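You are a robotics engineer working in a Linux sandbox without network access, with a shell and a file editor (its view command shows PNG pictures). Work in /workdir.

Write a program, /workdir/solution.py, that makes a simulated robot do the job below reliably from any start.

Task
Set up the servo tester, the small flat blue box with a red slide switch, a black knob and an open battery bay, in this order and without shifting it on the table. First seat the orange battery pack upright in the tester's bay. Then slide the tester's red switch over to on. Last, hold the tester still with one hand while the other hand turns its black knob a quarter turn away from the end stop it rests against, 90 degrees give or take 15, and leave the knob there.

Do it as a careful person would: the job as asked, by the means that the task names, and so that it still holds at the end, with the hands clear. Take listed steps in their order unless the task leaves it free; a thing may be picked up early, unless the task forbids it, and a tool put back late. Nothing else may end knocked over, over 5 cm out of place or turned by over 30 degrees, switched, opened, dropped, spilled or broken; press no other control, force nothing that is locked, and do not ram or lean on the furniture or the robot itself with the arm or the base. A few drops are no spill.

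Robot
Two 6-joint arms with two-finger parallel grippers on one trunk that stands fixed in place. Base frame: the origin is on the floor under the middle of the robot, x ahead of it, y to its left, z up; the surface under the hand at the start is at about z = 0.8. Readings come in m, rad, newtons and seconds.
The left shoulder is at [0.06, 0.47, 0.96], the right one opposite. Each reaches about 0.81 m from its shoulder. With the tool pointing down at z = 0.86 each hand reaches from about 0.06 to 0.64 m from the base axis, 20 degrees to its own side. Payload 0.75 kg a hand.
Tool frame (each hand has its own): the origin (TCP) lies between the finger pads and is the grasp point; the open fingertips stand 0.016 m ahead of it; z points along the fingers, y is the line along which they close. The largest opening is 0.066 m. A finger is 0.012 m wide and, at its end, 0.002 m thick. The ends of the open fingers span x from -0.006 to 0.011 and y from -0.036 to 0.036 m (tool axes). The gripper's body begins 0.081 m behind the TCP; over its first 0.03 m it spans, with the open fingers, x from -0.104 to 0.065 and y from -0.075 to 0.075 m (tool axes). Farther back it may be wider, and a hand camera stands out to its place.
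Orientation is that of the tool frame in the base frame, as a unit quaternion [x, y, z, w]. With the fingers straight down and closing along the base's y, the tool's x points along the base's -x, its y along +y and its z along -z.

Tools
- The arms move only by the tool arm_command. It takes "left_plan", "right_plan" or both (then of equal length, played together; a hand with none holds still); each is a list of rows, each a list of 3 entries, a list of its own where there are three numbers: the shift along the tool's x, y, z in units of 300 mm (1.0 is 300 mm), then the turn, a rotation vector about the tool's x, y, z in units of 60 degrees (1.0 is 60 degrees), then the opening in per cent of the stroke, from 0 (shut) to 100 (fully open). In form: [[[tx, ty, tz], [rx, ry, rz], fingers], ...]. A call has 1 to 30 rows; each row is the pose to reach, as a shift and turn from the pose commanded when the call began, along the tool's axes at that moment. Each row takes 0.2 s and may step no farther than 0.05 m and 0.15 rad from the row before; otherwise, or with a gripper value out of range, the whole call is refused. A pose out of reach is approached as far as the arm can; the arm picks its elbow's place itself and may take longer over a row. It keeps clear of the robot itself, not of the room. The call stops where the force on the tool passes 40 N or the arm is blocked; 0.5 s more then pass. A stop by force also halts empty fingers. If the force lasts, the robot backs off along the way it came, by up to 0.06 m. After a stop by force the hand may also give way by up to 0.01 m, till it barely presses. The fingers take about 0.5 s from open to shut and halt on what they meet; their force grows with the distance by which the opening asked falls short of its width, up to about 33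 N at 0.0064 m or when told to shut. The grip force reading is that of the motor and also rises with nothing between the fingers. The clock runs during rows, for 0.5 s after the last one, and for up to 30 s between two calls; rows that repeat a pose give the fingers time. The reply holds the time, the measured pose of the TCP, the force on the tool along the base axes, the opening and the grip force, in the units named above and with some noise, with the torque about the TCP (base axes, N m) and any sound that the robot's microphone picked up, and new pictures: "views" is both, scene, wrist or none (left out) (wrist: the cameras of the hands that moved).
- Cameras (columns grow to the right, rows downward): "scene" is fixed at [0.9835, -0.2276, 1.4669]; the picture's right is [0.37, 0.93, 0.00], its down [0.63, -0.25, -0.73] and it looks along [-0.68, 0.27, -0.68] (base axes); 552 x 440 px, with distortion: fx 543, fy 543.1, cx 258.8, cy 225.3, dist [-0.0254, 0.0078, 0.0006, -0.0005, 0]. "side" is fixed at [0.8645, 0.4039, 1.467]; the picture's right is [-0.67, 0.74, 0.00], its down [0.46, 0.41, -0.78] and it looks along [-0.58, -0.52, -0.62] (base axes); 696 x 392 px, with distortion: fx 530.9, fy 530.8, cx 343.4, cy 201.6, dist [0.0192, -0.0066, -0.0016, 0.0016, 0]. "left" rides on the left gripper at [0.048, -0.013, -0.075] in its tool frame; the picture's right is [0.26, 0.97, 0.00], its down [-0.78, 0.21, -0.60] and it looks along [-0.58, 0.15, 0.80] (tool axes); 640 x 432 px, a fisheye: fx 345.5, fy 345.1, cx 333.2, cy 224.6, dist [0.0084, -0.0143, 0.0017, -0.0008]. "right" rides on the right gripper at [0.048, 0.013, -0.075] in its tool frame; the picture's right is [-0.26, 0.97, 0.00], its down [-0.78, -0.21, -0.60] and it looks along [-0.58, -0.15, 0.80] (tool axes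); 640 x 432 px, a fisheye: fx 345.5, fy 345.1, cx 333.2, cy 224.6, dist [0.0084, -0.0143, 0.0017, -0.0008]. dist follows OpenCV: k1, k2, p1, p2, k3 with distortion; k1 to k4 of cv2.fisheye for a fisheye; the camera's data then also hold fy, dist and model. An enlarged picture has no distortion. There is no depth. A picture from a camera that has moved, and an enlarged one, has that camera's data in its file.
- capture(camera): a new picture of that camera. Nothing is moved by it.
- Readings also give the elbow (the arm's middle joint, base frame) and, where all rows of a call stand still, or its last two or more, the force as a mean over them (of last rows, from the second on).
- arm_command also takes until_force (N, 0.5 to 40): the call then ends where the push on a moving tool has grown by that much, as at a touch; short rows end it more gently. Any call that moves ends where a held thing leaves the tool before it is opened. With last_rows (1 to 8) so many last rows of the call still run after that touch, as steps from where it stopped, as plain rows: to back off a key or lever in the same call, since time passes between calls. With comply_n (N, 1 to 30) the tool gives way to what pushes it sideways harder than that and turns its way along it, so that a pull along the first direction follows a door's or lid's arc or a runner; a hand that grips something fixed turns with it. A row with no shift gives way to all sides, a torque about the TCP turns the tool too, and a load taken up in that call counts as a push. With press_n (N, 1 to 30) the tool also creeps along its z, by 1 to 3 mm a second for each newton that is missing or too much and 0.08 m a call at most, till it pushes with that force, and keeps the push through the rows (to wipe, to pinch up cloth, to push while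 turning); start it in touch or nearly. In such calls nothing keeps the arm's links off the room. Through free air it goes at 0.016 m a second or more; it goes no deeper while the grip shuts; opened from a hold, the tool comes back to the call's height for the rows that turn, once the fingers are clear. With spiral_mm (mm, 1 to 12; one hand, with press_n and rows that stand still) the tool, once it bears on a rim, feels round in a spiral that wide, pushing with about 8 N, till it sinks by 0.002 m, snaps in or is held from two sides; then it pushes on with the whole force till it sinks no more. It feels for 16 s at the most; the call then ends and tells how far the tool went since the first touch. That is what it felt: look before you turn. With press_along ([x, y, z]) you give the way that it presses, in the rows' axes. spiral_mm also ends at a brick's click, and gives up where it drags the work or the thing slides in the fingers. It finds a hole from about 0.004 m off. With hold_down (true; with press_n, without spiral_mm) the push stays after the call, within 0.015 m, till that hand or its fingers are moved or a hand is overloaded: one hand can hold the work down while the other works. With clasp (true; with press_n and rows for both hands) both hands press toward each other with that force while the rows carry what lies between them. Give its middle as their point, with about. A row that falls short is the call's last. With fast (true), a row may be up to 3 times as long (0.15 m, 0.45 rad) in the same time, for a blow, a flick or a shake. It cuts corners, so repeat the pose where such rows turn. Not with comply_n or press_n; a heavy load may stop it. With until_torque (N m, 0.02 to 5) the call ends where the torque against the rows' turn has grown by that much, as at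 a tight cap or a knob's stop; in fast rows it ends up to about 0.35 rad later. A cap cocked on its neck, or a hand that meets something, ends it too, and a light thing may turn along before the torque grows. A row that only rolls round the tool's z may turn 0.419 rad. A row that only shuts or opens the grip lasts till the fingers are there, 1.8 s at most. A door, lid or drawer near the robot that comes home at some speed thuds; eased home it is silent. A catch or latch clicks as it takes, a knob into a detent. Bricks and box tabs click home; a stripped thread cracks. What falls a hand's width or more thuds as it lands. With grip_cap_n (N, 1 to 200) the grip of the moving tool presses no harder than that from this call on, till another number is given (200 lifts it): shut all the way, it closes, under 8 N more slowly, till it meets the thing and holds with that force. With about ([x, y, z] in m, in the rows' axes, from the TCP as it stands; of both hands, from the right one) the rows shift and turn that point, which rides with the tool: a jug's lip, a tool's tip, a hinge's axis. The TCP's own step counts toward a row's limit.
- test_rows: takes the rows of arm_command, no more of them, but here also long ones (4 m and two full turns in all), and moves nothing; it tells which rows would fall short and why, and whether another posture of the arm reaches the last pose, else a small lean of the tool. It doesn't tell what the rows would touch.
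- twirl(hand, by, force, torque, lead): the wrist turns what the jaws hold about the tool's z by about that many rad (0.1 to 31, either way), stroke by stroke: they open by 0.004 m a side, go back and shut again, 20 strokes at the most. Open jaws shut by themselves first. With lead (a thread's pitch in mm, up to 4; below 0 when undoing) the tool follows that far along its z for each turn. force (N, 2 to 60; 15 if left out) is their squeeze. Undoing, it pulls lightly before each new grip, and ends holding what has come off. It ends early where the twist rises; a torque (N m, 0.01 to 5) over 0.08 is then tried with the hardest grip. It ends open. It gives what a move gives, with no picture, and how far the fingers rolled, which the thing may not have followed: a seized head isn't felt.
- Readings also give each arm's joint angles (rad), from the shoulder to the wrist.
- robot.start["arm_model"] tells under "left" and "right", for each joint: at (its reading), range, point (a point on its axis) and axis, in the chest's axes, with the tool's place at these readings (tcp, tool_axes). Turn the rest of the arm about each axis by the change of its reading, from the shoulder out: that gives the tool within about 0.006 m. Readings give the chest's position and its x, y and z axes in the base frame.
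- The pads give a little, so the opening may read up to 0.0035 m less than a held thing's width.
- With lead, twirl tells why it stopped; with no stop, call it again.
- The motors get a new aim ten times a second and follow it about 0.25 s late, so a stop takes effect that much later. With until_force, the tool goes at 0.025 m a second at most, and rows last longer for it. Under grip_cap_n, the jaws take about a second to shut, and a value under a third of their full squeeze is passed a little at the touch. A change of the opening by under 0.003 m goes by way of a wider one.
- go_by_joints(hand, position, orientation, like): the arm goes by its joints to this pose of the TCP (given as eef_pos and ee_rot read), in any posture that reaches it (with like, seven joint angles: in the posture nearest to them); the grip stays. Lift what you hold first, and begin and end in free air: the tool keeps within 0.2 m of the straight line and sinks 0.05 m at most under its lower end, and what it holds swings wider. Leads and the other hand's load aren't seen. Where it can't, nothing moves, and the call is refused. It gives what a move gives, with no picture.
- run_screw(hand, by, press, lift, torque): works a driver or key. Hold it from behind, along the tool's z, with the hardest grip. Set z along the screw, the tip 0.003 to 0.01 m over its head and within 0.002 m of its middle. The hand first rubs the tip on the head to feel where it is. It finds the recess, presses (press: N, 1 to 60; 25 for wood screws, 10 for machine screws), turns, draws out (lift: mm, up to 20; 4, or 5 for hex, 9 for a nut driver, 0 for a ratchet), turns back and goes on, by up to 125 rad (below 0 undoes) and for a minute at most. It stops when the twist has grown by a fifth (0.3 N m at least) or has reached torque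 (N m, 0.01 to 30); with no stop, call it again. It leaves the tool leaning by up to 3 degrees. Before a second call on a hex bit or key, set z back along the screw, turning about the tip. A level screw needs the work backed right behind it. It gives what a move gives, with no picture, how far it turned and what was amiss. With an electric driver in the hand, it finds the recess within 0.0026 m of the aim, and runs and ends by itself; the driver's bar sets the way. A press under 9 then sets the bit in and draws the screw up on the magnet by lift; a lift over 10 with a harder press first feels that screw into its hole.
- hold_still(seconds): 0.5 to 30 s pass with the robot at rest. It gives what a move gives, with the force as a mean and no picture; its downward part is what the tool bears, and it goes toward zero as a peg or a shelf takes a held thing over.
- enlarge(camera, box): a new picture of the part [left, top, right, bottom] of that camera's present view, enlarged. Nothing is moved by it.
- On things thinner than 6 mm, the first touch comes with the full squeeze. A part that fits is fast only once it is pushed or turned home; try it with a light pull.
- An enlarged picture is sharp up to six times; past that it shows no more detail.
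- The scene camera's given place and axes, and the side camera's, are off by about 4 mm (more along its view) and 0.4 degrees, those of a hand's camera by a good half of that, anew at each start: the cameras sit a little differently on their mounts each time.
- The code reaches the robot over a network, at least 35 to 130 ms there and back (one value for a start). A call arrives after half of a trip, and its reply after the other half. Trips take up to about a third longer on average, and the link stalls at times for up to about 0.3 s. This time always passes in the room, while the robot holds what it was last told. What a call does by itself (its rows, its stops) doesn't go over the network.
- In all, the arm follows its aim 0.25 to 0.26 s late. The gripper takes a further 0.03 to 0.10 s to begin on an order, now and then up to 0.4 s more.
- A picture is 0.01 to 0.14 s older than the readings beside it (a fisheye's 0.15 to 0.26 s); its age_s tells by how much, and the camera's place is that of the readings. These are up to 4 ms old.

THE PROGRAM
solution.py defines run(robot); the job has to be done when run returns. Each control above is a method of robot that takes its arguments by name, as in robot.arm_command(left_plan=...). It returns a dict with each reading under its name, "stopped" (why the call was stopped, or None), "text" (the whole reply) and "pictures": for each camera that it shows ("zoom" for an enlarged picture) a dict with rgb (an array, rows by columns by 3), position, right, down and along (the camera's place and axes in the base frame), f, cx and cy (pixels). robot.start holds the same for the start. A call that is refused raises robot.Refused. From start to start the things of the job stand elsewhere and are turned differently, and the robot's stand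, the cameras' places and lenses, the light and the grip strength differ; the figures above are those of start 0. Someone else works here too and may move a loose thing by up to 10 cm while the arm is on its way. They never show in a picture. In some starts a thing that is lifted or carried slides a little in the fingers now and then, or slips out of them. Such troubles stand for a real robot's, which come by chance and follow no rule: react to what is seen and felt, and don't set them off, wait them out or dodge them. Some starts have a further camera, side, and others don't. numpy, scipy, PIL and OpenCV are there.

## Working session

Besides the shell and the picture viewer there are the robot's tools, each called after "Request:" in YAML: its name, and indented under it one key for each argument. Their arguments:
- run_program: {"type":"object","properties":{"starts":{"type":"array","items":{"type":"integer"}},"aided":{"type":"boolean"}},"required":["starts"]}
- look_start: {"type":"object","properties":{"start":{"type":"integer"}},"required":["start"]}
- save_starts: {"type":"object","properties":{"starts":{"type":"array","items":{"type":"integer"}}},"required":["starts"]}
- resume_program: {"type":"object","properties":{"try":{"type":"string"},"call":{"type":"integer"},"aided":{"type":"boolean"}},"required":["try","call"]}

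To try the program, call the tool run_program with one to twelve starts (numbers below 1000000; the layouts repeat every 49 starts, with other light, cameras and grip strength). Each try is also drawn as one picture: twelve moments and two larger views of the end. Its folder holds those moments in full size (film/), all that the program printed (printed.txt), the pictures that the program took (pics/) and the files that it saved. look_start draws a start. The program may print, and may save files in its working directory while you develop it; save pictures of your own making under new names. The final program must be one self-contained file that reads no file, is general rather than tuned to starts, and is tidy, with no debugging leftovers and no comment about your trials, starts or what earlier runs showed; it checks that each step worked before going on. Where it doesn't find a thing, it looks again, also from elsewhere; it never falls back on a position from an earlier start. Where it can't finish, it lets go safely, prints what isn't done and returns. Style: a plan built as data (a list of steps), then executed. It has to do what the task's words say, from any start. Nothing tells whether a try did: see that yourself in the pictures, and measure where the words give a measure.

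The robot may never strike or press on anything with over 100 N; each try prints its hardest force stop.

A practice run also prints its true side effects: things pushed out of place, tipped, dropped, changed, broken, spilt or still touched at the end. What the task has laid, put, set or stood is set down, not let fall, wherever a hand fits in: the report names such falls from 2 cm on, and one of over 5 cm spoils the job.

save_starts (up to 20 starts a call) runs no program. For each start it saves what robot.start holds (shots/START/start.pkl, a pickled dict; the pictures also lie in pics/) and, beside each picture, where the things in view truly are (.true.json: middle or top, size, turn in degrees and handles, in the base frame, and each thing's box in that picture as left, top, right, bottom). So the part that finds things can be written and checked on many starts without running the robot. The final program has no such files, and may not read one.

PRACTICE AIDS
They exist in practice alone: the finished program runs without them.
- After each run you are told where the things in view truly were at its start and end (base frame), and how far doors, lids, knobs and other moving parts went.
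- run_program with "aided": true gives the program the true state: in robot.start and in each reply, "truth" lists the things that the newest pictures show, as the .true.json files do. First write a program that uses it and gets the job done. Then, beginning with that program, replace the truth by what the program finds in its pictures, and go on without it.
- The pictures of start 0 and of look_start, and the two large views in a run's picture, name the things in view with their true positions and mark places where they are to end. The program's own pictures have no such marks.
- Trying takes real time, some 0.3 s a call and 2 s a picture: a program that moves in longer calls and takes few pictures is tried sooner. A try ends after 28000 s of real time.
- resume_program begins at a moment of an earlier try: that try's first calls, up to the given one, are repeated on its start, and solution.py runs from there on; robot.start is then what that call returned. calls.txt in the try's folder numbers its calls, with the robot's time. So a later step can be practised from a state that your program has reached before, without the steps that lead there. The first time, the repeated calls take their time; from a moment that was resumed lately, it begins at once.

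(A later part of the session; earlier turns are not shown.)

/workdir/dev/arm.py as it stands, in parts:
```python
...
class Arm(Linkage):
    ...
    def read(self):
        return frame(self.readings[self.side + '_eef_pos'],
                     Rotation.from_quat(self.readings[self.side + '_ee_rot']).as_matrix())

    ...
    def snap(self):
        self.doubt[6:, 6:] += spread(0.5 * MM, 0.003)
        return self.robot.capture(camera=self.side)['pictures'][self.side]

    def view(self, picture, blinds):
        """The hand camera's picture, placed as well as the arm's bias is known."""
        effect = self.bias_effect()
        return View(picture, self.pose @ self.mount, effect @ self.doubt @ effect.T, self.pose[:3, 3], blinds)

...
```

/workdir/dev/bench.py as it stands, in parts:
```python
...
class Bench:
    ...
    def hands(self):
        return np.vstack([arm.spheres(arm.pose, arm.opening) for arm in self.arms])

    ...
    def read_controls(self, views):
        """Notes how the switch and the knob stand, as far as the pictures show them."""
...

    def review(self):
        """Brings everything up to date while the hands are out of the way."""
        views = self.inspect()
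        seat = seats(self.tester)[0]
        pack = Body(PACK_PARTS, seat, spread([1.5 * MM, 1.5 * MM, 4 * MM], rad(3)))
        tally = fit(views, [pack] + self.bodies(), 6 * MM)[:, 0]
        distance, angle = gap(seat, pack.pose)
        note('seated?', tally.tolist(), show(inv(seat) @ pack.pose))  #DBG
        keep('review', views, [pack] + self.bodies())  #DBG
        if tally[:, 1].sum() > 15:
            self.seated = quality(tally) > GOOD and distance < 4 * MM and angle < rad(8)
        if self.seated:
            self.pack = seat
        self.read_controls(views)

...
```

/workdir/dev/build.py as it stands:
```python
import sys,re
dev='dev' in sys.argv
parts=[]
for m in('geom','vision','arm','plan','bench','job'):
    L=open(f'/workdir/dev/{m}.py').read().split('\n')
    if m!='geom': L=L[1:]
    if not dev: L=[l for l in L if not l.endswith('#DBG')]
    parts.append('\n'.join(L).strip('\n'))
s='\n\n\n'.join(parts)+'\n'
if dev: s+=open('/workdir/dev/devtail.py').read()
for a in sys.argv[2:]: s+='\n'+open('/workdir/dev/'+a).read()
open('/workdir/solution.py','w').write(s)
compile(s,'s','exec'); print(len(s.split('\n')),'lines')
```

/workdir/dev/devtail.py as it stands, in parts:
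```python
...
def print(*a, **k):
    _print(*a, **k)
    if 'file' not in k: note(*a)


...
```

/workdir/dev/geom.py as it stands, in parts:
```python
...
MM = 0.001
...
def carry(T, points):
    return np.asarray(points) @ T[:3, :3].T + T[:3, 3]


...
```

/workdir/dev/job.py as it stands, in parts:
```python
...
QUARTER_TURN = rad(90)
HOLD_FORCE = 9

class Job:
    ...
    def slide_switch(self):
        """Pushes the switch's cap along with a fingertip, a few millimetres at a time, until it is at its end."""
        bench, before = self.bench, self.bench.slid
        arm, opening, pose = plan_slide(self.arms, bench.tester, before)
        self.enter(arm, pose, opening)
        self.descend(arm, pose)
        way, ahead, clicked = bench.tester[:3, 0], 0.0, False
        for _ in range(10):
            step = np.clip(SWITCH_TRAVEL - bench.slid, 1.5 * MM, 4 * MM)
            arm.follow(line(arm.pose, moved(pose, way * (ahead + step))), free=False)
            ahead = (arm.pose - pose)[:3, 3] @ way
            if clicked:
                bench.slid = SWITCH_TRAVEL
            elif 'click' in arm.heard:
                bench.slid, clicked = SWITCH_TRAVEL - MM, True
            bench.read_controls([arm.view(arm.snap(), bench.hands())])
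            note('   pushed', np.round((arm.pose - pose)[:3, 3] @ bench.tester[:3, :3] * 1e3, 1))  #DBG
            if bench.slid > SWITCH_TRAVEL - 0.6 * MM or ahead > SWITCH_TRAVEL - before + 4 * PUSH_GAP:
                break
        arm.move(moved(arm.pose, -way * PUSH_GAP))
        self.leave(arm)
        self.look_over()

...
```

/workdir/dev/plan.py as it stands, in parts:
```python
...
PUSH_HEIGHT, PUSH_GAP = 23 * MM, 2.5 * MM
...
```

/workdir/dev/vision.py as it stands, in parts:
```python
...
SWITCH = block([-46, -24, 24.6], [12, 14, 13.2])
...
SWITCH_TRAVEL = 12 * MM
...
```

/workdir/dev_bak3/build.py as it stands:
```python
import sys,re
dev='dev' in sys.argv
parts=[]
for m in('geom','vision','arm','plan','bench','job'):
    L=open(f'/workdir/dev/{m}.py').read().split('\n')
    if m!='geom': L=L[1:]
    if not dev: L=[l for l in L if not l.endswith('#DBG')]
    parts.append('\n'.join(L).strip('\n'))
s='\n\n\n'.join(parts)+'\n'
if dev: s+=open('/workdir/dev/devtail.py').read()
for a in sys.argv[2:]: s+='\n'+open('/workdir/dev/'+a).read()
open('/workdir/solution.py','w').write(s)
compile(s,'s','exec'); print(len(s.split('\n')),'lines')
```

```bash
cd /workdir; python3 - <<'E'
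import glob,re
for d in sorted(glob.glob('runs/02[34678]*')):
    s=open(d+'/notes.txt').read()
    if '== slide' not in s: continue
    s=s[s.index('== slide'):]; s=s[:s.index('== turn')] if '== turn' in s else s
    out=[]
    for l in s.split('\n'):
        if 'heard: click' in l: out.append('CLICK')
        if l.startswith('controls'): c=l.split()[1]
        if 'pushed' in l: out.append('%s(%s)'%(re.findall(r'-?\d+\.\d?',l)[0],c if c!='None' else '-'))
        if l.startswith('inspect'): out.append('shift'+l[l.rindex('['):].split()[0])
        if l.startswith('== rec'): out.append('RECOVER')
    print(d[5:].ljust(16),' '.join(out),'final',c)
E
```

```text
023_start103     3.6(-) 8.5(2.7) 12.(-) 14.7(-) CLICK 17.8(-) 17.8(12.0) shift[0.0 final 11.9
023_start153     2.4(0.0) 5.2(0.1) 8.1(3.3) 12.(6.9) 15.(9.7) CLICK 17.3(11.6) shift[0.0 final 11.9
023_start205     5.6(0.1) 10.2(4.6) 14.1(9.7) CLICK 15.9(11.8) shift[0.0 final 11.8
023_start257     2.4(0.0) 5.2(0.2) 8.7(2.3) 11.(5.0) 13.5(7.5) 16.3(10.6) CLICK 16.7(10.6) 17.7(11.8) shift[0.0 final 11.9
023_start308     3.5(-) 7.2(-) 11.(-) CLICK 14.2(-) 14.5(-) shift[0.0 final 11.9
023_start359     3.7(0.2) 5.7(0.8) 8.(2.1) 12.1(6.0) 14.4(8.6) CLICK 17.5(11.9) shift[0.0 final 11.9
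023_start410     2.3(-) 6.6(0.7) 8.3(2.8) 11.3(5.3) 14.1(8.0) CLICK 17.5(-) 17.9(-) shift[0.0 final 11.7
023_start460     2.3(0.6) 5.3(-) 8.4(-) 12.3(-) CLICK 13.6(-) 14.(-) shift[0.3 final 11.9
023_start51      4.5(-) 9.7(-) 13.1(-) CLICK 16.3(-) 15.8(-) shift[0.0 final 11.8
023_start510     3.1(0.0) 6.9(1.9) 10.1(5.0) 12.5(7.5) 14.9(9.6) CLICK 16.8(11.8) shift[0.1 final 11.8
023_start560     3.3(-) 6.7(-) 11.3(-) CLICK 14.4(-) 15.3(-) shift[1.0 final 11.9
023_start610     1.7(-) 3.9(-) 7.3(-) 10.3(-) CLICK 13.6(-) 14.2(-) shift[0.4 final 11.8
024_start1016    5.(0.2) 8.5(2.6) 12.8(6.3) 16.5(10.5) CLICK 18.1(11.9) shift[0.0 final 11.9
024_start1018    4.2(-) 8.2(-) 12.1(-) CLICK 15.8(-) 16.(-) shift[0.0 final 11.3
024_start147026  3.3(-) 5.7(-) 8.4(-) 10.6(-) 13.6(-) CLICK 17.1(-) 17.5(-) shift[0.5 final 11.8
024_start490029  4.7(-) 9.5(-) 12.5(-) 15.4(-) CLICK 19.3(-) 19.6(-) shift[0.0 final 11.9
024_start490031  4.3(-) 8.1(-) 11.7(-) CLICK 14.5(-) 15.1(-) shift[0.1 final 12.0
024_start980033  5.2(-) 9.5(-) CLICK 15.2(-) 16.3(-) shift[1.7 final 11.8
024_start980034  3.1(0.5) 5.7(1.5) 8.4(4.4) 11.3(7.9) 14.3(-) CLICK 16.7(-) 16.9(-) shift[0.1 final 11.7
024_start980035  3.8(-) 7.2(-) 9.7(-) 12.7(-) CLICK 16.(-) 16.9(-) shift[0.1 final 11.9
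024_start98025   3.1(0.0) 6.(0.0) 8.5(1.5) 11.1(3.3) 14.7(7.8) 17.3(10.3) CLICK 18.3(11.8) shift[0.0 final 11.8
024_start983     3.6(0.2) 6.3(0.4) 8.6(3.8) 12.1(6.7) 14.9(9.4) CLICK 17.5(12.0) shift[0.0 final 12.0
024_start984     3.7(-) 7.4(-) 11.2(-) CLICK 15.6(-) 16.(-) shift[0.2 final 11.6
026_start1018    4.3(-) 8.(-) 12.2(-) CLICK 15.8(-) 16.7(-) shift[0.4 final 11.3
026_start2000    3.7(-) 6.7(-) 11.4(-) CLICK 15.9(-) 16.(-) shift[0.0 final 11.9
026_start2009    2.7(-) 6.7(-) 10.4(-) CLICK 14.(-) 14.2(-) shift[0.2 final 11.8
026_start2019    3.8(-) 9.(-) 13.6(-) CLICK 16.3(-) 17.7(-) shift[3.1 final 11.8
026_start2020    4.7(-) 7.9(-) 9.7(-) 11.4(3.1) 13.8(6.6) 16.9(10.1) CLICK 17.2(12.0) shift[0.0 final 11.8
026_start2022    2.4(0.0) 5.7(-) 8.(-) 10.3(5.2) 14.(8.9) 14.7(9.4) CLICK 15.3(12.0) shift[0.0 final 11.9
026_start2026    3.5(-) 7.9(-) 11.3(-) CLICK 14.9(-) 16.2(-) shift[1.0 final 12.0
026_start2032    3.8(0.1) 6.2(0.2) 8.2(1.8) 10.8(5.3) 13.2(6.6) CLICK 16.7(11.3) 16.3(11.9) shift[0.0 final 11.8
026_start2037    3.2(-) 6.2(-) 9.5(-) 11.3(-) 13.3(-) CLICK 17.2(-) 18.(-) shift[0.9 final 11.9
026_start2046    5.1(-) 7.3(-) 9.2(-) 11.2(-) 14.2(-) 15.1(-) CLICK 17.2(-) 17.8(-) shift[0.1 final 11.6
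026_start49024   4.8(-) 5.9(0.6) 8.(2.9) 10.7(5.3) 12.6(8.2) CLICK 17.(12.0) shift[0.0 final 11.9
027_start2026    3.6(-) 7.1(-) 11.4(-) CLICK 15.1(-) 16.(-) shift[0.8 final 12.0
027_start3000    3.5(-) 6.2(-) 9.(-) 11.4(-) 14.6(8.3) CLICK 17.1(11.4) 17.1(11.4) 17.6(11.3) 17.6(11.4) shift[0.2 final 11.8
027_start3002    3.6(-) 5.7(-) 7.3(-) 8.1(-) 8.4(-) 9.8(-) 11.5(-) 13.2(-) 13.8(7.1) 15.4(7.9) shift[0.0 1.9(8.9) 3.6(-) CLICK 6.1(-) 6.5(-) shift[0.0 final 11.8
027_start3004    3.7(1.2) 5.8(1.3) 9.1(5.5) 11.6(6.4) 15.6(10.6) CLICK 16.6(11.7) shift[0.0 final 11.8
027_start3006    3.5(-) 8.2(-) 12.7(-) CLICK 16.4(-) 17.8(-) shift[2.5 final 11.9
027_start3008    2.7(0.5) 5.6(-) 7.5(-) 8.6(-) 10.5(-) CLICK 13.7(-) 13.7(-) shift[0.0 final 11.9
027_start3010    3.(-) 7.1(-) 10.4(-) CLICK 14.6(-) 15.5(-) shift[0.9 final 11.7
027_start3012    3.1(-) 5.6(0.3) 6.9(0.8) 8.9(3.1) 11.6(5.2) 13.8(7.7) CLICK 18.1(12.0) shift[0.0 final 11.8
027_start3014    3.7(0.1) 6.(0.4) 7.7(1.9) 10.7(5.0) 13.6(7.6) CLICK 17.5(11.8) shift[0.0 final 11.9
027_start3016    4.(0.2) 6.4(2.0) 8.9(4.0) 12.7(7.5) CLICK 15.9(11.4) shift[0.0 final 11.6
027_start3018    3.9(-) 7.8(-) 9.3(-) 13.2(-) 15.8(-) 19.(-) CLICK 20.7(10.6) 21.(11.1) 21.1(-) shift[0.0 final 11.9
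028_start103     3.3(-) 6.1(-) 10.6(-) 14.3(-) CLICK 17.3(-) 17.5(12.0) shift[0.0 final 11.9
028_start2026    3.6(-) 7.5(-) 11.1(-) CLICK 15.1(-) 16.2(-) shift[1.0 final 12.0
028_start2032    3.8(0.1) 5.6(0.5) 9.4(2.8) 11.9(5.7) 16.6(10.1) CLICK 17.4(12.0) shift[0.0 final 12.0
028_start2041    3.3(-) 6.(-) 9.4(-) 13.4(-) CLICK 15.(-) 15.4(-) shift[0.4 final 11.8
028_start3008    2.5(0.5) 5.6(-) 7.8(-) 11.3(-) CLICK 14.3(-) 14.4(-) shift[0.0 final 11.9
028_start3014    3.6(0.2) 6.6(0.4) 8.(1.8) 10.4(4.3) 14.1(8.0) CLICK 16.8(11.6) shift[0.0 final 11.7
028_start3020    3.9(-) 8.1(-) 12.4(-) CLICK 15.3(-) 18.1(-) shift[3.1 final 11.9
028_start3022    1.8(-) 3.9(-) 7.4(-) 10.7(-) 13.3(-) CLICK 15.6(-) 16.4(-) shift[1.1 final 11.9
028_start3024    3.3(-) 6.(-) 9.2(-) 12.6(-) CLICK 15.5(-) 16.5(-) shift[0.0 final 11.9
028_start3026    4.5(-) 7.8(-) 11.5(-) 15.4(-) CLICK 17.8(-) 18.1(-) shift[0.1 final 11.8
028_start3028    4.1(-) 7.1(-) 10.4(-) 14.1(-) CLICK 17.6(-) 18.(-) shift[0.2 final 11.8
028_start510     4.(0.0) 7.7(2.4) 12.(6.1) 15.7(10.0) CLICK 17.(11.9) shift[0.0 final 11.9
```

```bash
cd /workdir/dev; python3 - <<'E'
s=open('job.py').read()
s=s.replace('''        for _ in range(10):
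            step = np.clip(SWITCH_TRAVEL - bench.slid, 1.5 * MM, 4 * MM)
''','''        for _ in range(14):
            least_rest = SWITCH_TRAVEL - max(bench.slid, before + ahead - PUSH_GAP)
            step = MM if clicked else np.clip(least_rest, 2 * MM, 4 * MM)
''')
s=s.replace('''            bench.read_controls([arm.view(arm.snap(), bench.hands())])
''','''            bench.watch_switch(arm)
''')
s=s.replace("HOLD_FORCE = 9","HOLD_FORCE = 16")
open('job.py','w').write(s)
s=open('bench.py').read()
s=s.replace('''    def review(self):''','''    def watch_switch(self, arm):
        """Notes how the switch stands while a hand is at it."""
        closeups = self.closeups(carry(self.tester, SWITCH.mean(0)), 60 * MM)
        self.read_controls([arm.view(arm.snap(), self.hands())] + closeups)

    def review(self):''')
open('bench.py','w').write(s)
E
python3 build.py dev; sed -n '/== turn/,/== recover/p' ../runs/028_start3020/notes.txt | cut -c1-150
```

```text
1706 lines
== turn the knob a quarter turn while holding the tester
turn cost 3.6 r tilt48 bank  0 bend0.66 lift1.22 -30 hold l tilt40 bank-24 bend0.89 lift1.08 [62. 37. 24.]
   110.4 l n18 way +++--+ miss [ 5 -5  2  0  1  7] mm [0.8 2.3 1.9] terms [[-1, 3], [25, 20], [6, 8], [3, 3], [3, 3], [2, 3]]
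sight left ['0.82', '0.82'] [133 142] [ 0.2  0.9 -1.   0.6  0.2  0.1] surprise 2 sd [0.7 0.6 0.8] pack [0.0 0.0 0.0 | 0.0 -0.0 -0.0]
   114.3 l n13 way -+-++- miss [ 1  0  0 -5  3  7] mm [-0.1  0.1  0.2] terms [[-1, 3], [25, 20], [6, 8], [-1, 3], [5, 3], [8, 3]]
sight left ['0.55', '0.55'] [ 85 135] [ 0.1 -0.4  0.2  0.  -0.   0. ] surprise 0 sd [0.4 0.4 0.4] pack [0.0 0.0 0.0 | 0.0 -0.0 -0.0]
   116.9 l n 5 way 0++--+ miss [  1   3   1   9   3 -10] mm [-0.6  1.8 -3.2] terms [[-1, 3], [26, 20], [6, 8], [3, 4], [7, 3], [3, 3]]
   118.7 l n 3 way -----+ miss [  1  -1 -10   4   0  -4] mm [ 2.9 -0.1  3.9] terms [[0, 3], [26, 20], [3, 8], [5, 4], [7, 3], [1, 4]]
   120.9 l n 5 way -++-0+ miss [ 0  1  7 -5 -7  6] mm [-0.4  0.3 -2.2] terms [[0, 3], [26, 20], [5, 7], [3, 4], [7, 3], [3, 3]]
   122.8 l n 4 way 0+---+ miss [ 0 -3  3 -4 -3 -2] mm [ 0.1 -0.1  1.1] terms [[0, 3], [25, 20], [5, 7], [2, 4], [6, 3], [3, 3]]
   press left lead [-0. 42. 25. 26. 12. -0.] e [  1. -28. -19. -24. -10.  -6.] [8.1, -5.4, 14.3]
holding [57.0 45.3 34.7 | 0.7 146.1 -34.9] [56.9 44.1 38.3 | 2.1 145.9 -34.7]
   130.6 r n21 way ++++-- miss [ 0 -7 10 -5  0  8] mm [-1.9 -1.8  0.1] terms [[0, 2], [27, 24], [8, 8], [-5, 3], [2, 3], [5, 2]]
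sight right ['0.71', '0.71'] [155 198] [ 1.7 -1.9 -0.2  0.3  2.2  0.8] surprise 3 sd [0.7 0.5 0.5] pack [0.0 0.0 0.0 | 0.0 -0.0 -0.0]
   134.3 r n11 way ++--++ miss [ 0  7 -4  2  0 -9] mm [-0.2  0.4 -3.4] terms [[0, 2], [30, 23], [6, 7], [-3, 3], [2, 3], [-2, 3]]
sight right ['0.62', '0.62'] [141 208] [ 1.1 -0.   0.5 -0.2  0.1 -0. ] surprise 1 sd [0.3 0.2 0.2] pack [0.0 0.0 0.0 | 0.0 -0.0 -0.0]
   136.7 r n 5 way 0+++-- miss [ -1  -1   6  15  -1 -14] mm [-0.9 -0.4 -1.1] terms [[0, 2], [29, 23], [8, 5], [4, 0], [1, 3], [-10, 1]]
   138.9 r n 5 way 0+-+-- miss [-2 -7  6  6 -1 -5] mm [ 0.5 -0.7  3.1] terms [[0, 2], [28, 24], [10, 6], [6, 0], [1, 3], [-12, 0]]
   140.7 r n 3 way ++--++ miss [-1 -1  1 -5  1  6] mm [ 0.6 -1.1  0. ] terms [[0, 2], [28, 24], [10, 6], [4, 0], [1, 3], [-10, 0]]
   142.4 r n 3 way ++-+-- miss [  0   3 -11 -12   7  13] mm [1.2 0.4 1.2] terms [[0, 2], [28, 24], [8, 6], [0, 1], [3, 3], [-6, 1]]
   144.2 r n 3 way 0-++-- miss [ -1 -15  -1   8  -3  -5] mm [ 1.9  1.6 11.6] terms [[0, 2], [24, 20], [8, 6], [3, 1], [3, 3], [-7, 1]]
While trying to turn the knob a quarter turn while holding the tester: the right hand does not get down to its place.
   TRUTH ry pack ([0.505, 0.123, 0.858], -29.0, 0);  switch 0.012;  tester ([0.529, 0.088, 0.822], -28.0, 0); er knob -70.0
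== recover
== turn the knob a quarter turn while holding the tester
turn cost 4.4 r tilt49 bank -8 bend0.58 lift1.26 -45 hold l tilt48 bank-47 bend0.77 lift1.18 [53. 38. 23.]
   173.8 l n19 way +++--+ miss [ 2 -1 -1  2  1 -4] mm [0.5 0.9 0.6] terms [[0, 3], [24, 20], [6, 7], [5, 4], [1, 3], [-2, 3]]
sight left ['0.75', '0.76'] [134 157] [-3.8 -3.4 -0.9  0.3  0.4 -2.6] surprise 2 sd [1.2 1.  1.6] pack [-0.0 0.0 0.0 | 0.0 -0.0 -0.0]
   178.0 l n14 way -+-++- miss [-1  1  2  5  0 -5] mm [-0.8  0.2 -2. ] terms [[0, 3], [24, 20], [7, 7], [9, 3], [0, 3], [-6, 3]]
sight left ['0.61', '0.61'] [124 183] [ 2.3  2.3  0.5  0.   0.9 -0.2] surprise 2 sd [0.3 0.3 0.5] pack [-0.0 0.0 0.0 | 0.0 -0.0 -0.0]
   180.6 l n 6 way -++--+ miss [ 1  4 -3 -3  1  2] mm [ 0.1 -0.1 -1.4] terms [[0, 3], [26, 20], [6, 7], [7, 3], [1, 3], [-4, 3]]
   182.6 l n 4 way 0++--+ miss [ 0 -1  5 -3 -2  6] mm [-0.6  0.2 -0.5] terms [[0, 3], [25, 20], [7, 7], [6, 3], [0, 3], [-2, 3]]
   press left lead [-0. 41. 23. 38. -1. -0.] e [  1. -29. -13. -33.   0.  -8.] [12.1, -5.0, 16.6]
holding [47.3 50.3 29.8 | -30.8 147.7 -62.5] [49.0 49.9 34.3 | -30.1 147.4 -62.3]
   190.5 r n22 way ++++-- miss [ -1   2  -5 -10   2  10] mm [ 1.1 -0.3  0.2] terms [[1, 3], [24, 19], [4, 6], [-10, 1], [5, 3], [8, 1]]
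sight right ['0.79', '0.79'] [179 206] [ 1.6 -1.2  1.8  0.6  2.2  1.1] surprise 3 sd [0.7 0.4 0.6] pack [-0.0 0.0 0.0 | 0.0 -0.0 -0.0]
   194.4 r n12 way ++--++ miss [-2 -1  4  4  1 -7] mm [ 0.1 -1.2 -0.8] terms [[1, 3], [23, 19], [6, 6], [-7, 1], [6, 3], [3, 1]]
sight right ['0.77', '0.77'] [170 202] [ 0.7  0.7  0.6 -0.1 -0.1  0. ] surprise 1 sd [0.3 0.2 0.2] pack [-0.0 0.0 0.0 | 0.0 -0.0 -0.0]
   196.8 r n 5 way ++++-- miss [ 0  2 -2  2 -1  1] mm [ 0.2  0.4 -0.4] terms [[1, 3], [24, 19], [6, 6], [-6, 1], [5, 3], [3, 1]]
   199.0 r n 5 way 0+++-- miss [ 0  4 -6 -2  3  2] mm [ 0.3  0.3 -0.9] terms [[1, 3], [25, 19], [4, 7], [-7, 1], [6, 3], [4, 2]]
knob gripped 0.023 [-0.5  1.8  2.1] bend 0.64
   205.1 r n14 way ++--++ miss [-2 -5  4 12 -6  1] mm [0.1 0.1 1.2] terms [[1, 3], [25, 19], [4, 7], [-7, 1], [6, 3], [4, 2]]
   212.3 r n21 way -+-++- miss [-3  1 -6  0  6 -1] mm [ 1.4 -0.8  1.1] terms [[0, 2], [25, 19], [0, 6], [-7, 1], [11, 3], [3, 2]]
inspect [[187, 216], [145, 164]] [-0.2 -0.2 0.0 | -0.0 0.0 0.2]
sight right ['0.78', '0.78'] [173 202] [-0.1  0.1 -0.1 -0.1 -0.   0.1] surprise 0 sd [0.2 0.2 0.2] pack [-0.0 0.0 0.0 | -0.0 -0.0 0.0]
controls 11.9 [112.4 113.3]
turned 47.40239186906338 holder [2.5 4.0 2.1 | -0.2 0.3 -0.7]
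   TRUTH ry pack ([0.504, 0.123, 0.858], -29.0, 0);  switch 0.012;  tester ([0.528, 0.088, 0.822], -27.0, 0); er knob -22.6
   215.0 r n 5 way ++++-- miss [ 0  1  5  5 -7 -5] mm [ 0.4 -0.4 -1.5] terms [[0, 2], [25, 19], [2, 6], [-4, 1], [7, 2], [0, 1]]
   217.0 r n 4 way 0+-+-- miss [ 0 -2  1 -8 -7 11] mm [ 1.4 -0.4  1.1] terms [[0, 2], [25, 19], [2, 6], [-8, 1], [5, 2], [5, 2]]
   218.8 r n 3 way 0+-++- miss [ 0  3 -1  8  0 -6] mm [-0.5  0.6 -1.3] terms [[0, 2], [26, 19], [2, 6], [-5, 1], [5, 2], [3, 2]]
knob gripped 0.0238 [-0.9  0.3  0.5] bend 0.65
   224.5 r n13 way ++--++ miss [-2 -4  3 15 -6  3] mm [-0.2  0.3  1.2] terms [[0, 2], [26, 19], [2, 6], [-5, 1], [5, 2], [3, 2]]
   232.1 r n22 way -+-++- miss [  0   1   8  12  -3 -15] mm [-1.5  0.1 -2.6] terms [[0, 2], [26, 19], [7, 6], [6, 1], [2, 2], [-10, 2]]
inspect [[190, 212], [148, 170]] [-0.2 -0.1 0.0 | -0.0 0.0 -0.1]
sight right ['0.73', '0.73'] [160 198] [-0.1 -0.3 -0.2 -0.   0.   0. ] surprise 1 sd [0.2 0.2 0.2] pack [0.0 -0.0 0.0 | 0.0 0.0 -0.0]
controls 11.9 [69.3 67. ]
turned 92.03747303585045 holder [2.7 3.9 2.3 | -0.3 0.4 -0.6]
   TRUTH ry pack ([0.504, 0.123, 0.858], -29.0, 0);  switch 0.012;  tester ([0.528, 0.088, 0.822], -27.0, 0); er knob 20.8
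   238.2 r n18 way --++-- miss [-1 -4  4  2 -8 -1] mm [ 1.1 -0.9  1.3] terms [[0, 2], [24, 19], [9, 6], [7, 1], [-4, 2], [-11, 2]]
   244.0 r n21 way --+-++ miss [ 1  0 -2 -6  3  9] mm [ 0.1 -0.9  0.5] terms [[0, 2], [24, 19], [8, 6], [3, 1], [-1, 2], [-3, 1]]
   249.9 l n19 way +-+-++ miss [ 0 -1  0 -2  1  1] mm [ 0.2 -0.2  0.8] terms [[0, 3], [25, 20], [7, 7], [4, 3], [1, 3], [-1, 3]]
   254.9 l n19 way --+++- miss [-2 -4  2 -2  3  0] mm [-1.6 -0.2  0.4] terms [[0, 3], [23, 20], [8, 7], [2, 3], [4, 3], [-1, 3]]
inspect [[309, 340], [267, 330]] [-0.0 -0.0 -0.0 | -0.0 0.0 -0.0]
seated? [[35, 48], [40, 48]] [0.5 -1.2 -0.2 | 0.4 -0.6 -1.3]
controls 11.8 [69.4 69. ]
   TRUTH ry pack ([0.504, 0.123, 0.858], -29.0, 0);  switch 0.012;  tester ([0.528, 0.088, 0.822], -27.0, 0); er knob 20.8
All steps are done.
calls 132 pictures 51 clock 254.9
```

Request:
run_program:
  starts: [2041,2020,2022,3000,359,560,2009,308,3020,2019,3006,2037]
  aided: true

```text
start 2041: the program ran to its end; ended at 211 s after 117 calls; force stops 1, the hardest at 40 N; side effects: none; picture: runs/029_start2041/film.png
truly, at the start (base frame, m): battery pack middle [0.326, 0.141, 0.836], turned -78.0 degrees; servo tester bay top [0.543, -0.051, 0.822], turned 98.0 degrees; servo tester switch middle [0.589, -0.052, 0.825], slid to 0.0 (shut 0.0, open 0.012); servo tester middle [0.559, -0.01, 0.822], turned 98.0 degrees; servo tester knob middle [0.572, 0.026, 0.826], turned to -70.0 degrees (shut -70.0, open 70.0); servo extension lead middle [0.673, 0.089, 0.831]; banana plug middle [0.694, -0.121, 0.803], turned 107.0 degrees
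truly, at the end (base frame, m): battery pack middle [0.539, -0.05, 0.858], turned -83.0 degrees; servo tester bay top [0.539, -0.049, 0.822], turned 97.0 degrees; servo tester switch middle [0.585, -0.039, 0.825], slid to 0.012 (shut 0.0, open 0.012); servo tester middle [0.557, -0.008, 0.822], turned 97.0 degrees; servo tester knob middle [0.571, 0.027, 0.826], turned to 19.1 degrees (shut -70.0, open 70.0); extension lead plug middle [0.539, -0.011, 0.825], turned 97.0 degrees
truly, parts that move: servo tester switch slides from 0 (shut) to 12 (open) mm: 0 at the start, 0 to 12 on the way, 12 at the end; servo tester knob turns from -70 (shut) to 70 (open) degrees: -70 at the start, -70 to 19.1 on the way, 19.1 at the end; servo tester bay contact slides from 0 (shut) to 2 (open) mm: -0 at the start, -0 to 2.1 on the way, 2 at the end; port aileron turns from -18 (shut) to 18 (open) degrees: 0 at the start, 0 to 0 on the way, 0 at the end; throttle knob turns from -60 (shut) to 60 (open) degrees: -60 at the start, -60 to -60 on the way, -60 at the end; thrust stand arming switch slides from 0 (shut) to 12 (open) mm: 0 at the start, 0 to 0 on the way, 0 at the end
All steps are done.
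calls 117 pictures 51 clock 210.9

start 2020: the program ran to its end; ended at 273 s after 167 calls; force stops 0; side effects: none; picture: runs/029_start2020/film.png
truly, at the start (base frame, m): battery pack middle [0.516, 0.184, 0.836], turned -98.0 degrees; servo tester bay top [0.594, -0.175, 0.822], turned 160.0 degrees; servo tester switch middle [0.617, -0.134, 0.825], slid to 0.0 (shut 0.0, open 0.012); servo tester middle [0.566, -0.141, 0.822], turned 160.0 degrees; servo tester knob middle [0.54, -0.112, 0.826], turned to -70.0 degrees (shut -70.0, open 70.0); plywood former middle [0.29, 0.895, 0.853], turned 0.0 degrees; sanding block middle [0.49, 0.875, 0.865], turned -80.0 degrees; resin cup middle [0.13, 0.895, 0.88], turned -90.0 degrees; sponge middle [0.51, 1.035, 0.866]; paint brush middle [0.33, 1.065, 0.856], turned 0.0 degrees; measuring cup middle [0.01, 0.895, 0.88], turned -90.0 degrees
truly, at the end (base frame, m): battery pack middle [0.599, -0.167, 0.858], turned 165.0 degrees; servo tester bay top [0.599, -0.167, 0.822], turned 165.0 degrees; servo tester switch middle [0.608, -0.122, 0.825], slid to 0.012 (shut 0.0, open 0.012); servo tester middle [0.569, -0.136, 0.822], turned 165.0 degrees; servo tester knob middle [0.54, -0.11, 0.826], turned to 19.7 degrees (shut -70.0, open 70.0); extension lead plug middle [0.564, -0.154, 0.825], turned 165.0 degrees
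truly, parts that move: servo tester switch slides from 0 (shut) to 12 (open) mm: 0 at the start, 0 to 12 on the way, 12 at the end; servo tester knob turns from -70 (shut) to 70 (open) degrees: -70 at the start, -70 to 19.7 on the way, 19.7 at the end; thrust stand arming switch slides from 0 (shut) to 12 (open) mm: 0 at the start, 0 to 0 on the way, 0 at the end; throttle knob turns from -60 (shut) to 60 (open) degrees: -60 at the start, -60 to -60 on the way, -60 at the end; thrust stand guard lid turns from 0 (shut) to 105 (open) degrees: -0 at the start, -0 to -0 on the way, -0 at the end; second folding propeller half turns from 0 (shut) to 85 (open) degrees: -0 at the start, -0 to -0 on the way, -0 at the end; port aileron turns from -18 (shut) to 18 (open) degrees: 0 at the start, 0 to 0 on the way, 0 at the end; servo tester bay contact slides from 0 (shut) to 2 (open) mm: -0 at the start, -0 to -0 on the way, -0 at the end
All steps are done.
calls 167 pictures 81 clock 272.8

start 2022: the program ran to its end; ended at 260 s after 172 calls; force stops 0; side effects: none; picture: runs/029_start2022/film.png
truly, at the start (base frame, m): battery pack middle [0.491, 0.204, 0.836], turned 169.0 degrees; servo tester bay top [0.584, -0.198, 0.822], turned 148.0 degrees; servo tester switch middle [0.615, -0.163, 0.825], slid to 0.0 (shut 0.0, open 0.012); servo tester middle [0.563, -0.159, 0.822], turned 148.0 degrees; servo tester knob middle [0.543, -0.126, 0.826], turned to -70.0 degrees (shut -70.0, open 70.0); banana plug middle [0.694, -0.121, 0.803], turned 107.0 degrees; servo extension lead middle [0.697, -0.084, 0.813]
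truly, at the end (base frame, m): battery pack middle [0.585, -0.195, 0.858], turned -29.0 degrees; servo tester bay top [0.587, -0.196, 0.822], turned 150.0 degrees; servo tester switch middle [0.606, -0.154, 0.825], slid to 0.012 (shut 0.0, open 0.012); servo tester middle [0.564, -0.158, 0.822], turned 150.0 degrees; servo tester knob middle [0.544, -0.125, 0.826], turned to 20.8 degrees (shut -70.0, open 70.0); extension lead plug middle [0.556, -0.173, 0.825], turned 150.0 degrees
truly, parts that move: servo tester switch slides from 0 (shut) to 12 (open) mm: 0 at the start, 0 to 12 on the way, 12 at the end; servo tester knob turns from -70 (shut) to 70 (open) degrees: -70 at the start, -70 to 20.8 on the way, 20.8 at the end; servo tester bay contact slides from 0 (shut) to 2 (open) mm: -0 at the start, -0 to 2.1 on the way, 2 at the end; thrust stand arming switch slides from 0 (shut) to 12 (open) mm: 0 at the start, 0 to 0 on the way, 0 at the end; throttle knob turns from -60 (shut) to 60 (open) degrees: -60 at the start, -60 to -60 on the way, -60 at the end; second folding propeller half turns from 0 (shut) to 85 (open) degrees: -0 at the start, -0 to -0 on the way, -0 at the end; port aileron turns from -18 (shut) to 18 (open) degrees: 0 at the start, 0 to 0 on the way, 0 at the end
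All steps are done.
calls 172 pictures 87 clock 260.1

start 3000: the program ran to its end; ended at 253 s after 167 calls; force stops 1, the hardest at 40 N; side effects: none; picture: runs/029_start3000/film.png
truly, at the start (base frame, m): battery pack middle [0.516, 0.184, 0.836], turned -98.0 degrees; servo tester bay top [0.594, -0.175, 0.822], turned 160.0 degrees; servo tester switch middle [0.617, -0.134, 0.825], slid to 0.0 (shut 0.0, open 0.012); servo tester middle [0.566, -0.141, 0.822], turned 160.0 degrees; servo tester knob middle [0.54, -0.112, 0.826], turned to -70.0 degrees (shut -70.0, open 70.0)
truly, at the end (base frame, m): battery pack middle [0.594, -0.176, 0.858], turned 158.0 degrees; servo tester bay top [0.594, -0.175, 0.822], turned 158.0 degrees; servo tester switch middle [0.608, -0.131, 0.825], slid to 0.012 (shut 0.0, open 0.012); servo tester middle [0.568, -0.141, 0.822], turned 158.0 degrees; servo tester knob middle [0.543, -0.111, 0.826], turned to 18.0 degrees (shut -70.0, open 70.0); extension lead plug middle [0.561, -0.157, 0.825], turned 158.0 degrees
truly, parts that move: servo tester switch slides from 0 (shut) to 12 (open) mm: 0 at the start, 0 to 12 on the way, 12 at the end; servo tester knob turns from -70 (shut) to 70 (open) degrees: -70 at the start, -70 to 18 on the way, 18 at the end; servo tester bay contact slides from 0 (shut) to 2 (open) mm: -0 at the start, -0 to -0 on the way, -0 at the end; thrust stand arming switch slides from 0 (shut) to 12 (open) mm: 0 at the start, 0 to 0 on the way, 0 at the end; throttle knob turns from -60 (shut) to 60 (open) degrees: -60 at the start, -60 to -60 on the way, -60 at the end; thrust stand guard lid turns from 0 (shut) to 105 (open) degrees: -0 at the start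, -0 to -0 on the way, -0 at the end; second folding propeller half turns from 0 (shut) to 85 (open) degrees: -0 at the start, -0 to -0 on the way, -0 at the end; port aileron turns from -18 (shut) to 18 (open) degrees: 0 at the start, 0 to 0 on the way, 0 at the end
All steps are done.
calls 167 pictures 81 clock 252.5

start 359: the program ran to its end; ended at 193 s after 123 calls; force stops 0; side effects: none; picture: runs/029_start359/film.png
truly, at the start (base frame, m): battery pack middle [0.403, 0.155, 0.836], turned -50.0 degrees; servo tester bay top [0.448, -0.051, 0.822], turned -77.0 degrees; servo tester switch middle [0.402, -0.053, 0.825], slid to 0.0 (shut 0.0, open 0.012); servo tester middle [0.435, -0.093, 0.822], turned -77.0 degrees; servo tester knob middle [0.425, -0.13, 0.826], turned to -70.0 degrees (shut -70.0, open 70.0); extension lead plug middle [0.453, -0.089, 0.825], turned -77.0 degrees; servo extension lead middle [0.66, -0.015, 0.805]
truly, at the end (base frame, m): battery pack middle [0.446, -0.049, 0.858], turned -78.0 degrees; servo tester bay top [0.446, -0.05, 0.822], turned -79.0 degrees; servo tester switch middle [0.402, -0.063, 0.825], slid to 0.012 (shut 0.0, open 0.012); servo tester middle [0.432, -0.091, 0.822], turned -79.0 degrees; servo tester knob middle [0.421, -0.128, 0.826], turned to 19.8 degrees (shut -70.0, open 70.0); extension lead plug middle [0.45, -0.088, 0.825], turned -79.0 degrees
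truly, parts that move: servo tester switch slides from 0 (shut) to 12 (open) mm: 0 at the start, 0 to 12 on the way, 12 at the end; servo tester knob turns from -70 (shut) to 70 (open) degrees: -70 at the start, -70 to 19.8 on the way, 19.8 at the end; servo tester bay contact slides from 0 (shut) to 2 (open) mm: -0 at the start, -0 to 2.1 on the way, 2 at the end; throttle knob turns from -60 (shut) to 60 (open) degrees: -60 at the start, -60 to -60 on the way, -60 at the end; thrust stand arming switch slides from 0 (shut) to 12 (open) mm: 0 at the start, 0 to 0 on the way, 0 at the end
All steps are done.
calls 123 pictures 61 clock 192.6

start 560: the program ran to its end; ended at 198 s after 128 calls; force stops 0; side effects: none; picture: runs/029_start560/film.png
truly, at the start (base frame, m): battery pack middle [0.362, 0.072, 0.836], turned -50.0 degrees; servo tester bay top [0.548, 0.048, 0.822], turned -63.0 degrees; servo tester switch middle [0.503, 0.034, 0.825], slid to 0.0 (shut 0.0, open 0.012); servo tester middle [0.545, 0.004, 0.822], turned -63.0 degrees; servo tester knob middle [0.544, -0.035, 0.826], turned to -70.0 degrees (shut -70.0, open 70.0)
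truly, at the end (base frame, m): battery pack middle [0.544, 0.049, 0.858], turned -65.0 degrees; servo tester bay top [0.546, 0.049, 0.822], turned -64.0 degrees; servo tester switch middle [0.506, 0.025, 0.825], slid to 0.012 (shut 0.0, open 0.012); servo tester middle [0.543, 0.005, 0.822], turned -64.0 degrees; servo tester knob middle [0.541, -0.034, 0.826], turned to 19.7 degrees (shut -70.0, open 70.0)
truly, parts that move: servo tester switch slides from 0 (shut) to 12 (open) mm: 0 at the start, 0 to 12 on the way, 12 at the end; servo tester knob turns from -70 (shut) to 70 (open) degrees: -70 at the start, -70 to 19.7 on the way, 19.7 at the end; servo tester bay contact slides from 0 (shut) to 2 (open) mm: -0 at the start, -0 to 2.1 on the way, 2 at the end; throttle knob turns from -60 (shut) to 60 (open) degrees: -60 at the start, -60 to -60 on the way, -60 at the end; thrust stand arming switch slides from 0 (shut) to 12 (open) mm: 0 at the start, 0 to 0 on the way, 0 at the end
All steps are done.
calls 128 pictures 61 clock 197.5

start 2009: the program ran to its end; ended at 279 s after 146 calls; force stops 0; side effects: none; picture: runs/029_start2009/film.png
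truly, at the start (base frame, m): battery pack middle [0.489, 0.146, 0.836], turned -95.0 degrees; servo tester bay top [0.548, -0.033, 0.822], turned 14.0 degrees; servo tester switch middle [0.551, -0.08, 0.825], slid to 0.0 (shut 0.0, open 0.012); servo tester middle [0.59, -0.045, 0.822], turned 14.0 degrees; servo tester knob middle [0.627, -0.054, 0.826], turned to -70.0 degrees (shut -70.0, open 70.0); extension lead plug middle [0.586, -0.028, 0.825], turned 14.0 degrees
truly, at the end (base frame, m): battery pack middle [0.546, -0.033, 0.858], turned -166.0 degrees; servo tester bay top [0.547, -0.033, 0.822], turned 15.0 degrees; servo tester switch middle [0.562, -0.077, 0.825], slid to 0.012 (shut 0.0, open 0.012); servo tester middle [0.589, -0.045, 0.822], turned 15.0 degrees; servo tester knob middle [0.626, -0.053, 0.826], turned to 17.1 degrees (shut -70.0, open 70.0)
truly, parts that move: servo tester switch slides from 0 (shut) to 12 (open) mm: 0 at the start, 0 to 12 on the way, 12 at the end; servo tester knob turns from -70 (shut) to 70 (open) degrees: -70 at the start, -70 to 17.1 on the way, 17.1 at the end; throttle knob turns from -60 (shut) to 60 (open) degrees: -60 at the start, -60 to -60 on the way, -60 at the end; thrust stand arming switch slides from 0 (shut) to 12 (open) mm: 0 at the start, 0 to 0 on the way, 0 at the end
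All steps are done.
calls 146 pictures 58 clock 278.8

start 308: the program ran to its end; ended at 203 s after 118 calls; force stops 0; side effects: none; picture: runs/029_start308/film.png
truly, at the start (base frame, m): battery pack middle [0.517, 0.262, 0.836], turned 24.0 degrees; servo tester bay top [0.553, 0.077, 0.822], turned -65.0 degrees; servo tester switch middle [0.508, 0.065, 0.825], slid to 0.0 (shut 0.0, open 0.012); servo tester middle [0.549, 0.033, 0.822], turned -65.0 degrees; servo tester knob middle [0.547, -0.006, 0.826], turned to -70.0 degrees (shut -70.0, open 70.0); extension lead plug middle [0.565, 0.04, 0.825], turned -65.0 degrees
truly, at the end (base frame, m): battery pack middle [0.553, 0.079, 0.858], turned -66.0 degrees; servo tester bay top [0.551, 0.079, 0.822], turned -66.0 degrees; servo tester switch middle [0.51, 0.056, 0.825], slid to 0.012 (shut 0.0, open 0.012); servo tester middle [0.546, 0.035, 0.822], turned -66.0 degrees; servo tester knob middle [0.544, -0.003, 0.826], turned to 21.8 degrees (shut -70.0, open 70.0); extension lead plug middle [0.563, 0.042, 0.825], turned -66.0 degrees
truly, parts that move: servo tester switch slides from 0 (shut) to 12 (open) mm: 0 at the start, 0 to 12 on the way, 12 at the end; servo tester knob turns from -70 (shut) to 70 (open) degrees: -70 at the start, -70 to 21.8 on the way, 21.8 at the end; servo tester bay contact slides from 0 (shut) to 2 (open) mm: -0 at the start, -0 to 2.1 on the way, 2 at the end; throttle knob turns from -60 (shut) to 60 (open) degrees: -60 at the start, -60 to -60 on the way, -60 at the end; thrust stand arming switch slides from 0 (shut) to 12 (open) mm: 0 at the start, 0 to 0 on the way, 0 at the end
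All steps are done.
calls 118 pictures 54 clock 202.8

start 3020: the program ran to its end; ended at 195 s after 111 calls; force stops 0; side effects: none; picture: runs/029_start3020/film.png
truly, at the start (base frame, m): battery pack middle [0.438, 0.192, 0.836], turned -103.0 degrees; servo tester bay top [0.505, 0.127, 0.822], turned -29.0 degrees; servo tester switch middle [0.475, 0.09, 0.825], slid to 0.0 (shut 0.0, open 0.012); servo tester middle [0.527, 0.089, 0.822], turned -29.0 degrees; servo tester knob middle [0.548, 0.057, 0.826], turned to -70.0 degrees (shut -70.0, open 70.0); extension lead plug middle [0.536, 0.105, 0.825], turned -29.0 degrees
truly, at the end (base frame, m): battery pack middle [0.502, 0.126, 0.858], turned -29.0 degrees; servo tester bay top [0.502, 0.127, 0.822], turned -28.0 degrees; servo tester switch middle [0.483, 0.085, 0.825], slid to 0.012 (shut 0.0, open 0.012); servo tester middle [0.525, 0.09, 0.822], turned -28.0 degrees; servo tester knob middle [0.546, 0.058, 0.826], turned to 20.9 degrees (shut -70.0, open 70.0); extension lead plug middle [0.533, 0.106, 0.825], turned -28.0 degrees; hex driver middle [0.653, -0.58, 0.804], turned 164.0 degrees
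truly, parts that move: servo tester switch slides from 0 (shut) to 12 (open) mm: 0 at the start, 0 to 12 on the way, 12 at the end; servo tester knob turns from -70 (shut) to 70 (open) degrees: -70 at the start, -70 to 20.9 on the way, 20.9 at the end; servo tester bay contact slides from 0 (shut) to 2 (open) mm: -0 at the start, -0 to 2.1 on the way, 2 at the end; throttle knob turns from -60 (shut) to 60 (open) degrees: -60 at the start, -60 to -60 on the way, -60 at the end; thrust stand arming switch slides from 0 (shut) to 12 (open) mm: 0 at the start, 0 to 0 on the way, 0 at the end
All steps are done.
calls 111 pictures 48 clock 194.8

start 2019: the program ran to its end; ended at 239 s after 145 calls; force stops 0; side effects: none; picture: runs/029_start2019/film.png
truly, at the start (base frame, m): battery pack middle [0.422, 0.283, 0.836], turned -141.0 degrees; servo tester bay top [0.514, -0.085, 0.822], turned 7.0 degrees; servo tester switch middle [0.511, -0.131, 0.825], slid to 0.0 (shut 0.0, open 0.012); servo tester middle [0.554, -0.102, 0.822], turned 7.0 degrees; servo tester knob middle [0.59, -0.116, 0.826], turned to -70.0 degrees (shut -70.0, open 70.0); extension lead plug middle [0.552, -0.084, 0.825], turned 7.0 degrees
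truly, at the end (base frame, m): battery pack middle [0.512, -0.081, 0.858], turned -175.0 degrees; servo tester bay top [0.512, -0.082, 0.822], turned 5.0 degrees; servo tester switch middle [0.52, -0.128, 0.825], slid to 0.012 (shut 0.0, open 0.012); servo tester middle [0.552, -0.101, 0.822], turned 5.0 degrees; servo tester knob middle [0.588, -0.116, 0.826], turned to 19.0 degrees (shut -70.0, open 70.0); extension lead plug middle [0.55, -0.083, 0.825], turned 5.0 degrees
truly, parts that move: servo tester switch slides from 0 (shut) to 12 (open) mm: 0 at the start, 0 to 12 on the way, 12 at the end; servo tester knob turns from -70 (shut) to 70 (open) degrees: -70 at the start, -70 to 19 on the way, 19 at the end; servo tester bay contact slides from 0 (shut) to 2 (open) mm: -0 at the start, -0 to 2.1 on the way, 2 at the end; thrust stand arming switch slides from 0 (shut) to 12 (open) mm: 0 at the start, 0 to 0 on the way, 0 at the end; throttle knob turns from -60 (shut) to 60 (open) degrees: -60 at the start, -60 to -60 on the way, -60 at the end; second table drawer unit drawer slides from 0 (shut) to 445 (open) mm: 0 at the start, 0 to 0 on the way, 0 at the end; port aileron turns from -18 (shut) to 18 (open) degrees: 0 at the start, 0 to 0 on the way, 0 at the end; second folding propeller half turns from 0 (shut) to 85 (open) degrees: -0 at the start, -0 to -0 on the way, -0 at the end
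All steps are done.
calls 145 pictures 65 clock 238.6

start 3006: the program ran to its end; ended at 183 s after 110 calls; force stops 1, the hardest at 40 N; side effects: none; picture: runs/029_start3006/film.png
truly, at the start (base frame, m): battery pack middle [0.344, 0.122, 0.836], turned 100.0 degrees; servo tester bay top [0.497, -0.153, 0.822], turned 0.0 degrees; servo tester switch middle [0.489, -0.199, 0.825], slid to 0.0 (shut 0.0, open 0.012); servo tester middle [0.535, -0.175, 0.822], turned 0.0 degrees; servo tester knob middle [0.569, -0.193, 0.826], turned to -70.0 degrees (shut -70.0, open 70.0); extension lead plug middle [0.535, -0.157, 0.825], turned 0.0 degrees
truly, at the end (base frame, m): battery pack middle [0.497, -0.155, 0.858], turned 3.0 degrees; servo tester bay top [0.497, -0.155, 0.822], turned 3.0 degrees; servo tester switch middle [0.504, -0.201, 0.825], slid to 0.012 (shut 0.0, open 0.012); servo tester middle [0.537, -0.175, 0.822], turned 3.0 degrees; servo tester knob middle [0.572, -0.191, 0.826], turned to 20.4 degrees (shut -70.0, open 70.0); extension lead plug middle [0.536, -0.157, 0.825], turned 3.0 degrees
truly, parts that move: servo tester switch slides from 0 (shut) to 12 (open) mm: 0 at the start, 0 to 12 on the way, 12 at the end; servo tester knob turns from -70 (shut) to 70 (open) degrees: -70 at the start, -70 to 20.4 on the way, 20.4 at the end; servo tester bay contact slides from 0 (shut) to 2 (open) mm: -0 at the start, -0 to 2.1 on the way, 2 at the end; throttle knob turns from -60 (shut) to 60 (open) degrees: -60 at the start, -60 to -60 on the way, -60 at the end; thrust stand arming switch slides from 0 (shut) to 12 (open) mm: 0 at the start, 0 to 0 on the way, 0 at the end; port aileron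 turns from -18 (shut) to 18 (open) degrees: 0 at the start, 0 to 0 on the way, 0 at the end; second folding propeller half turns from 0 (shut) to 85 (open) degrees: -0 at the start, -0 to -0 on the way, -0 at the end
All steps are done.
calls 110 pictures 49 clock 183.2

start 2037: the program ran to its end; ended at 246 s after 152 calls; force stops 0; side effects: none; picture: runs/029_start2037/film.png
truly, at the start (base frame, m): battery pack middle [0.325, 0.14, 0.836], turned 162.0 degrees; servo tester bay top [0.527, -0.163, 0.822], turned 65.0 degrees; servo tester switch middle [0.566, -0.19, 0.825], slid to 0.0 (shut 0.0, open 0.012); servo tester middle [0.563, -0.138, 0.822], turned 65.0 degrees; servo tester knob middle [0.593, -0.115, 0.826], turned to -70.0 degrees (shut -70.0, open 70.0); extension lead plug middle [0.547, -0.131, 0.825], turned 65.0 degrees
truly, at the end (base frame, m): battery pack middle [0.529, -0.163, 0.858], turned 67.0 degrees; servo tester bay top [0.53, -0.164, 0.822], turned 68.0 degrees; servo tester switch middle [0.575, -0.178, 0.825], slid to 0.012 (shut 0.0, open 0.012); servo tester middle [0.565, -0.137, 0.822], turned 68.0 degrees; servo tester knob middle [0.595, -0.112, 0.826], turned to 16.5 degrees (shut -70.0, open 70.0); extension lead plug middle [0.549, -0.13, 0.825], turned 68.0 degrees
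truly, parts that move: servo tester switch slides from 0 (shut) to 12 (open) mm: 0 at the start, 0 to 12 on the way, 12 at the end; servo tester knob turns from -70 (shut) to 70 (open) degrees: -70 at the start, -70 to 16.5 on the way, 16.5 at the end; servo tester bay contact slides from 0 (shut) to 2 (open) mm: -0 at the start, -0 to 2.1 on the way, 2 at the end; throttle knob turns from -60 (shut) to 60 (open) degrees: -60 at the start, -60 to -60 on the way, -60 at the end; thrust stand arming switch slides from 0 (shut) to 12 (open) mm: 0 at the start, 0 to 0 on the way, 0 at the end; port aileron turns from -18 (shut) to 18 (open) degrees: 0 at the start, 0 to 0 on the way, 0 at the end
All steps are done.
calls 152 pictures 63 clock 245.9
```

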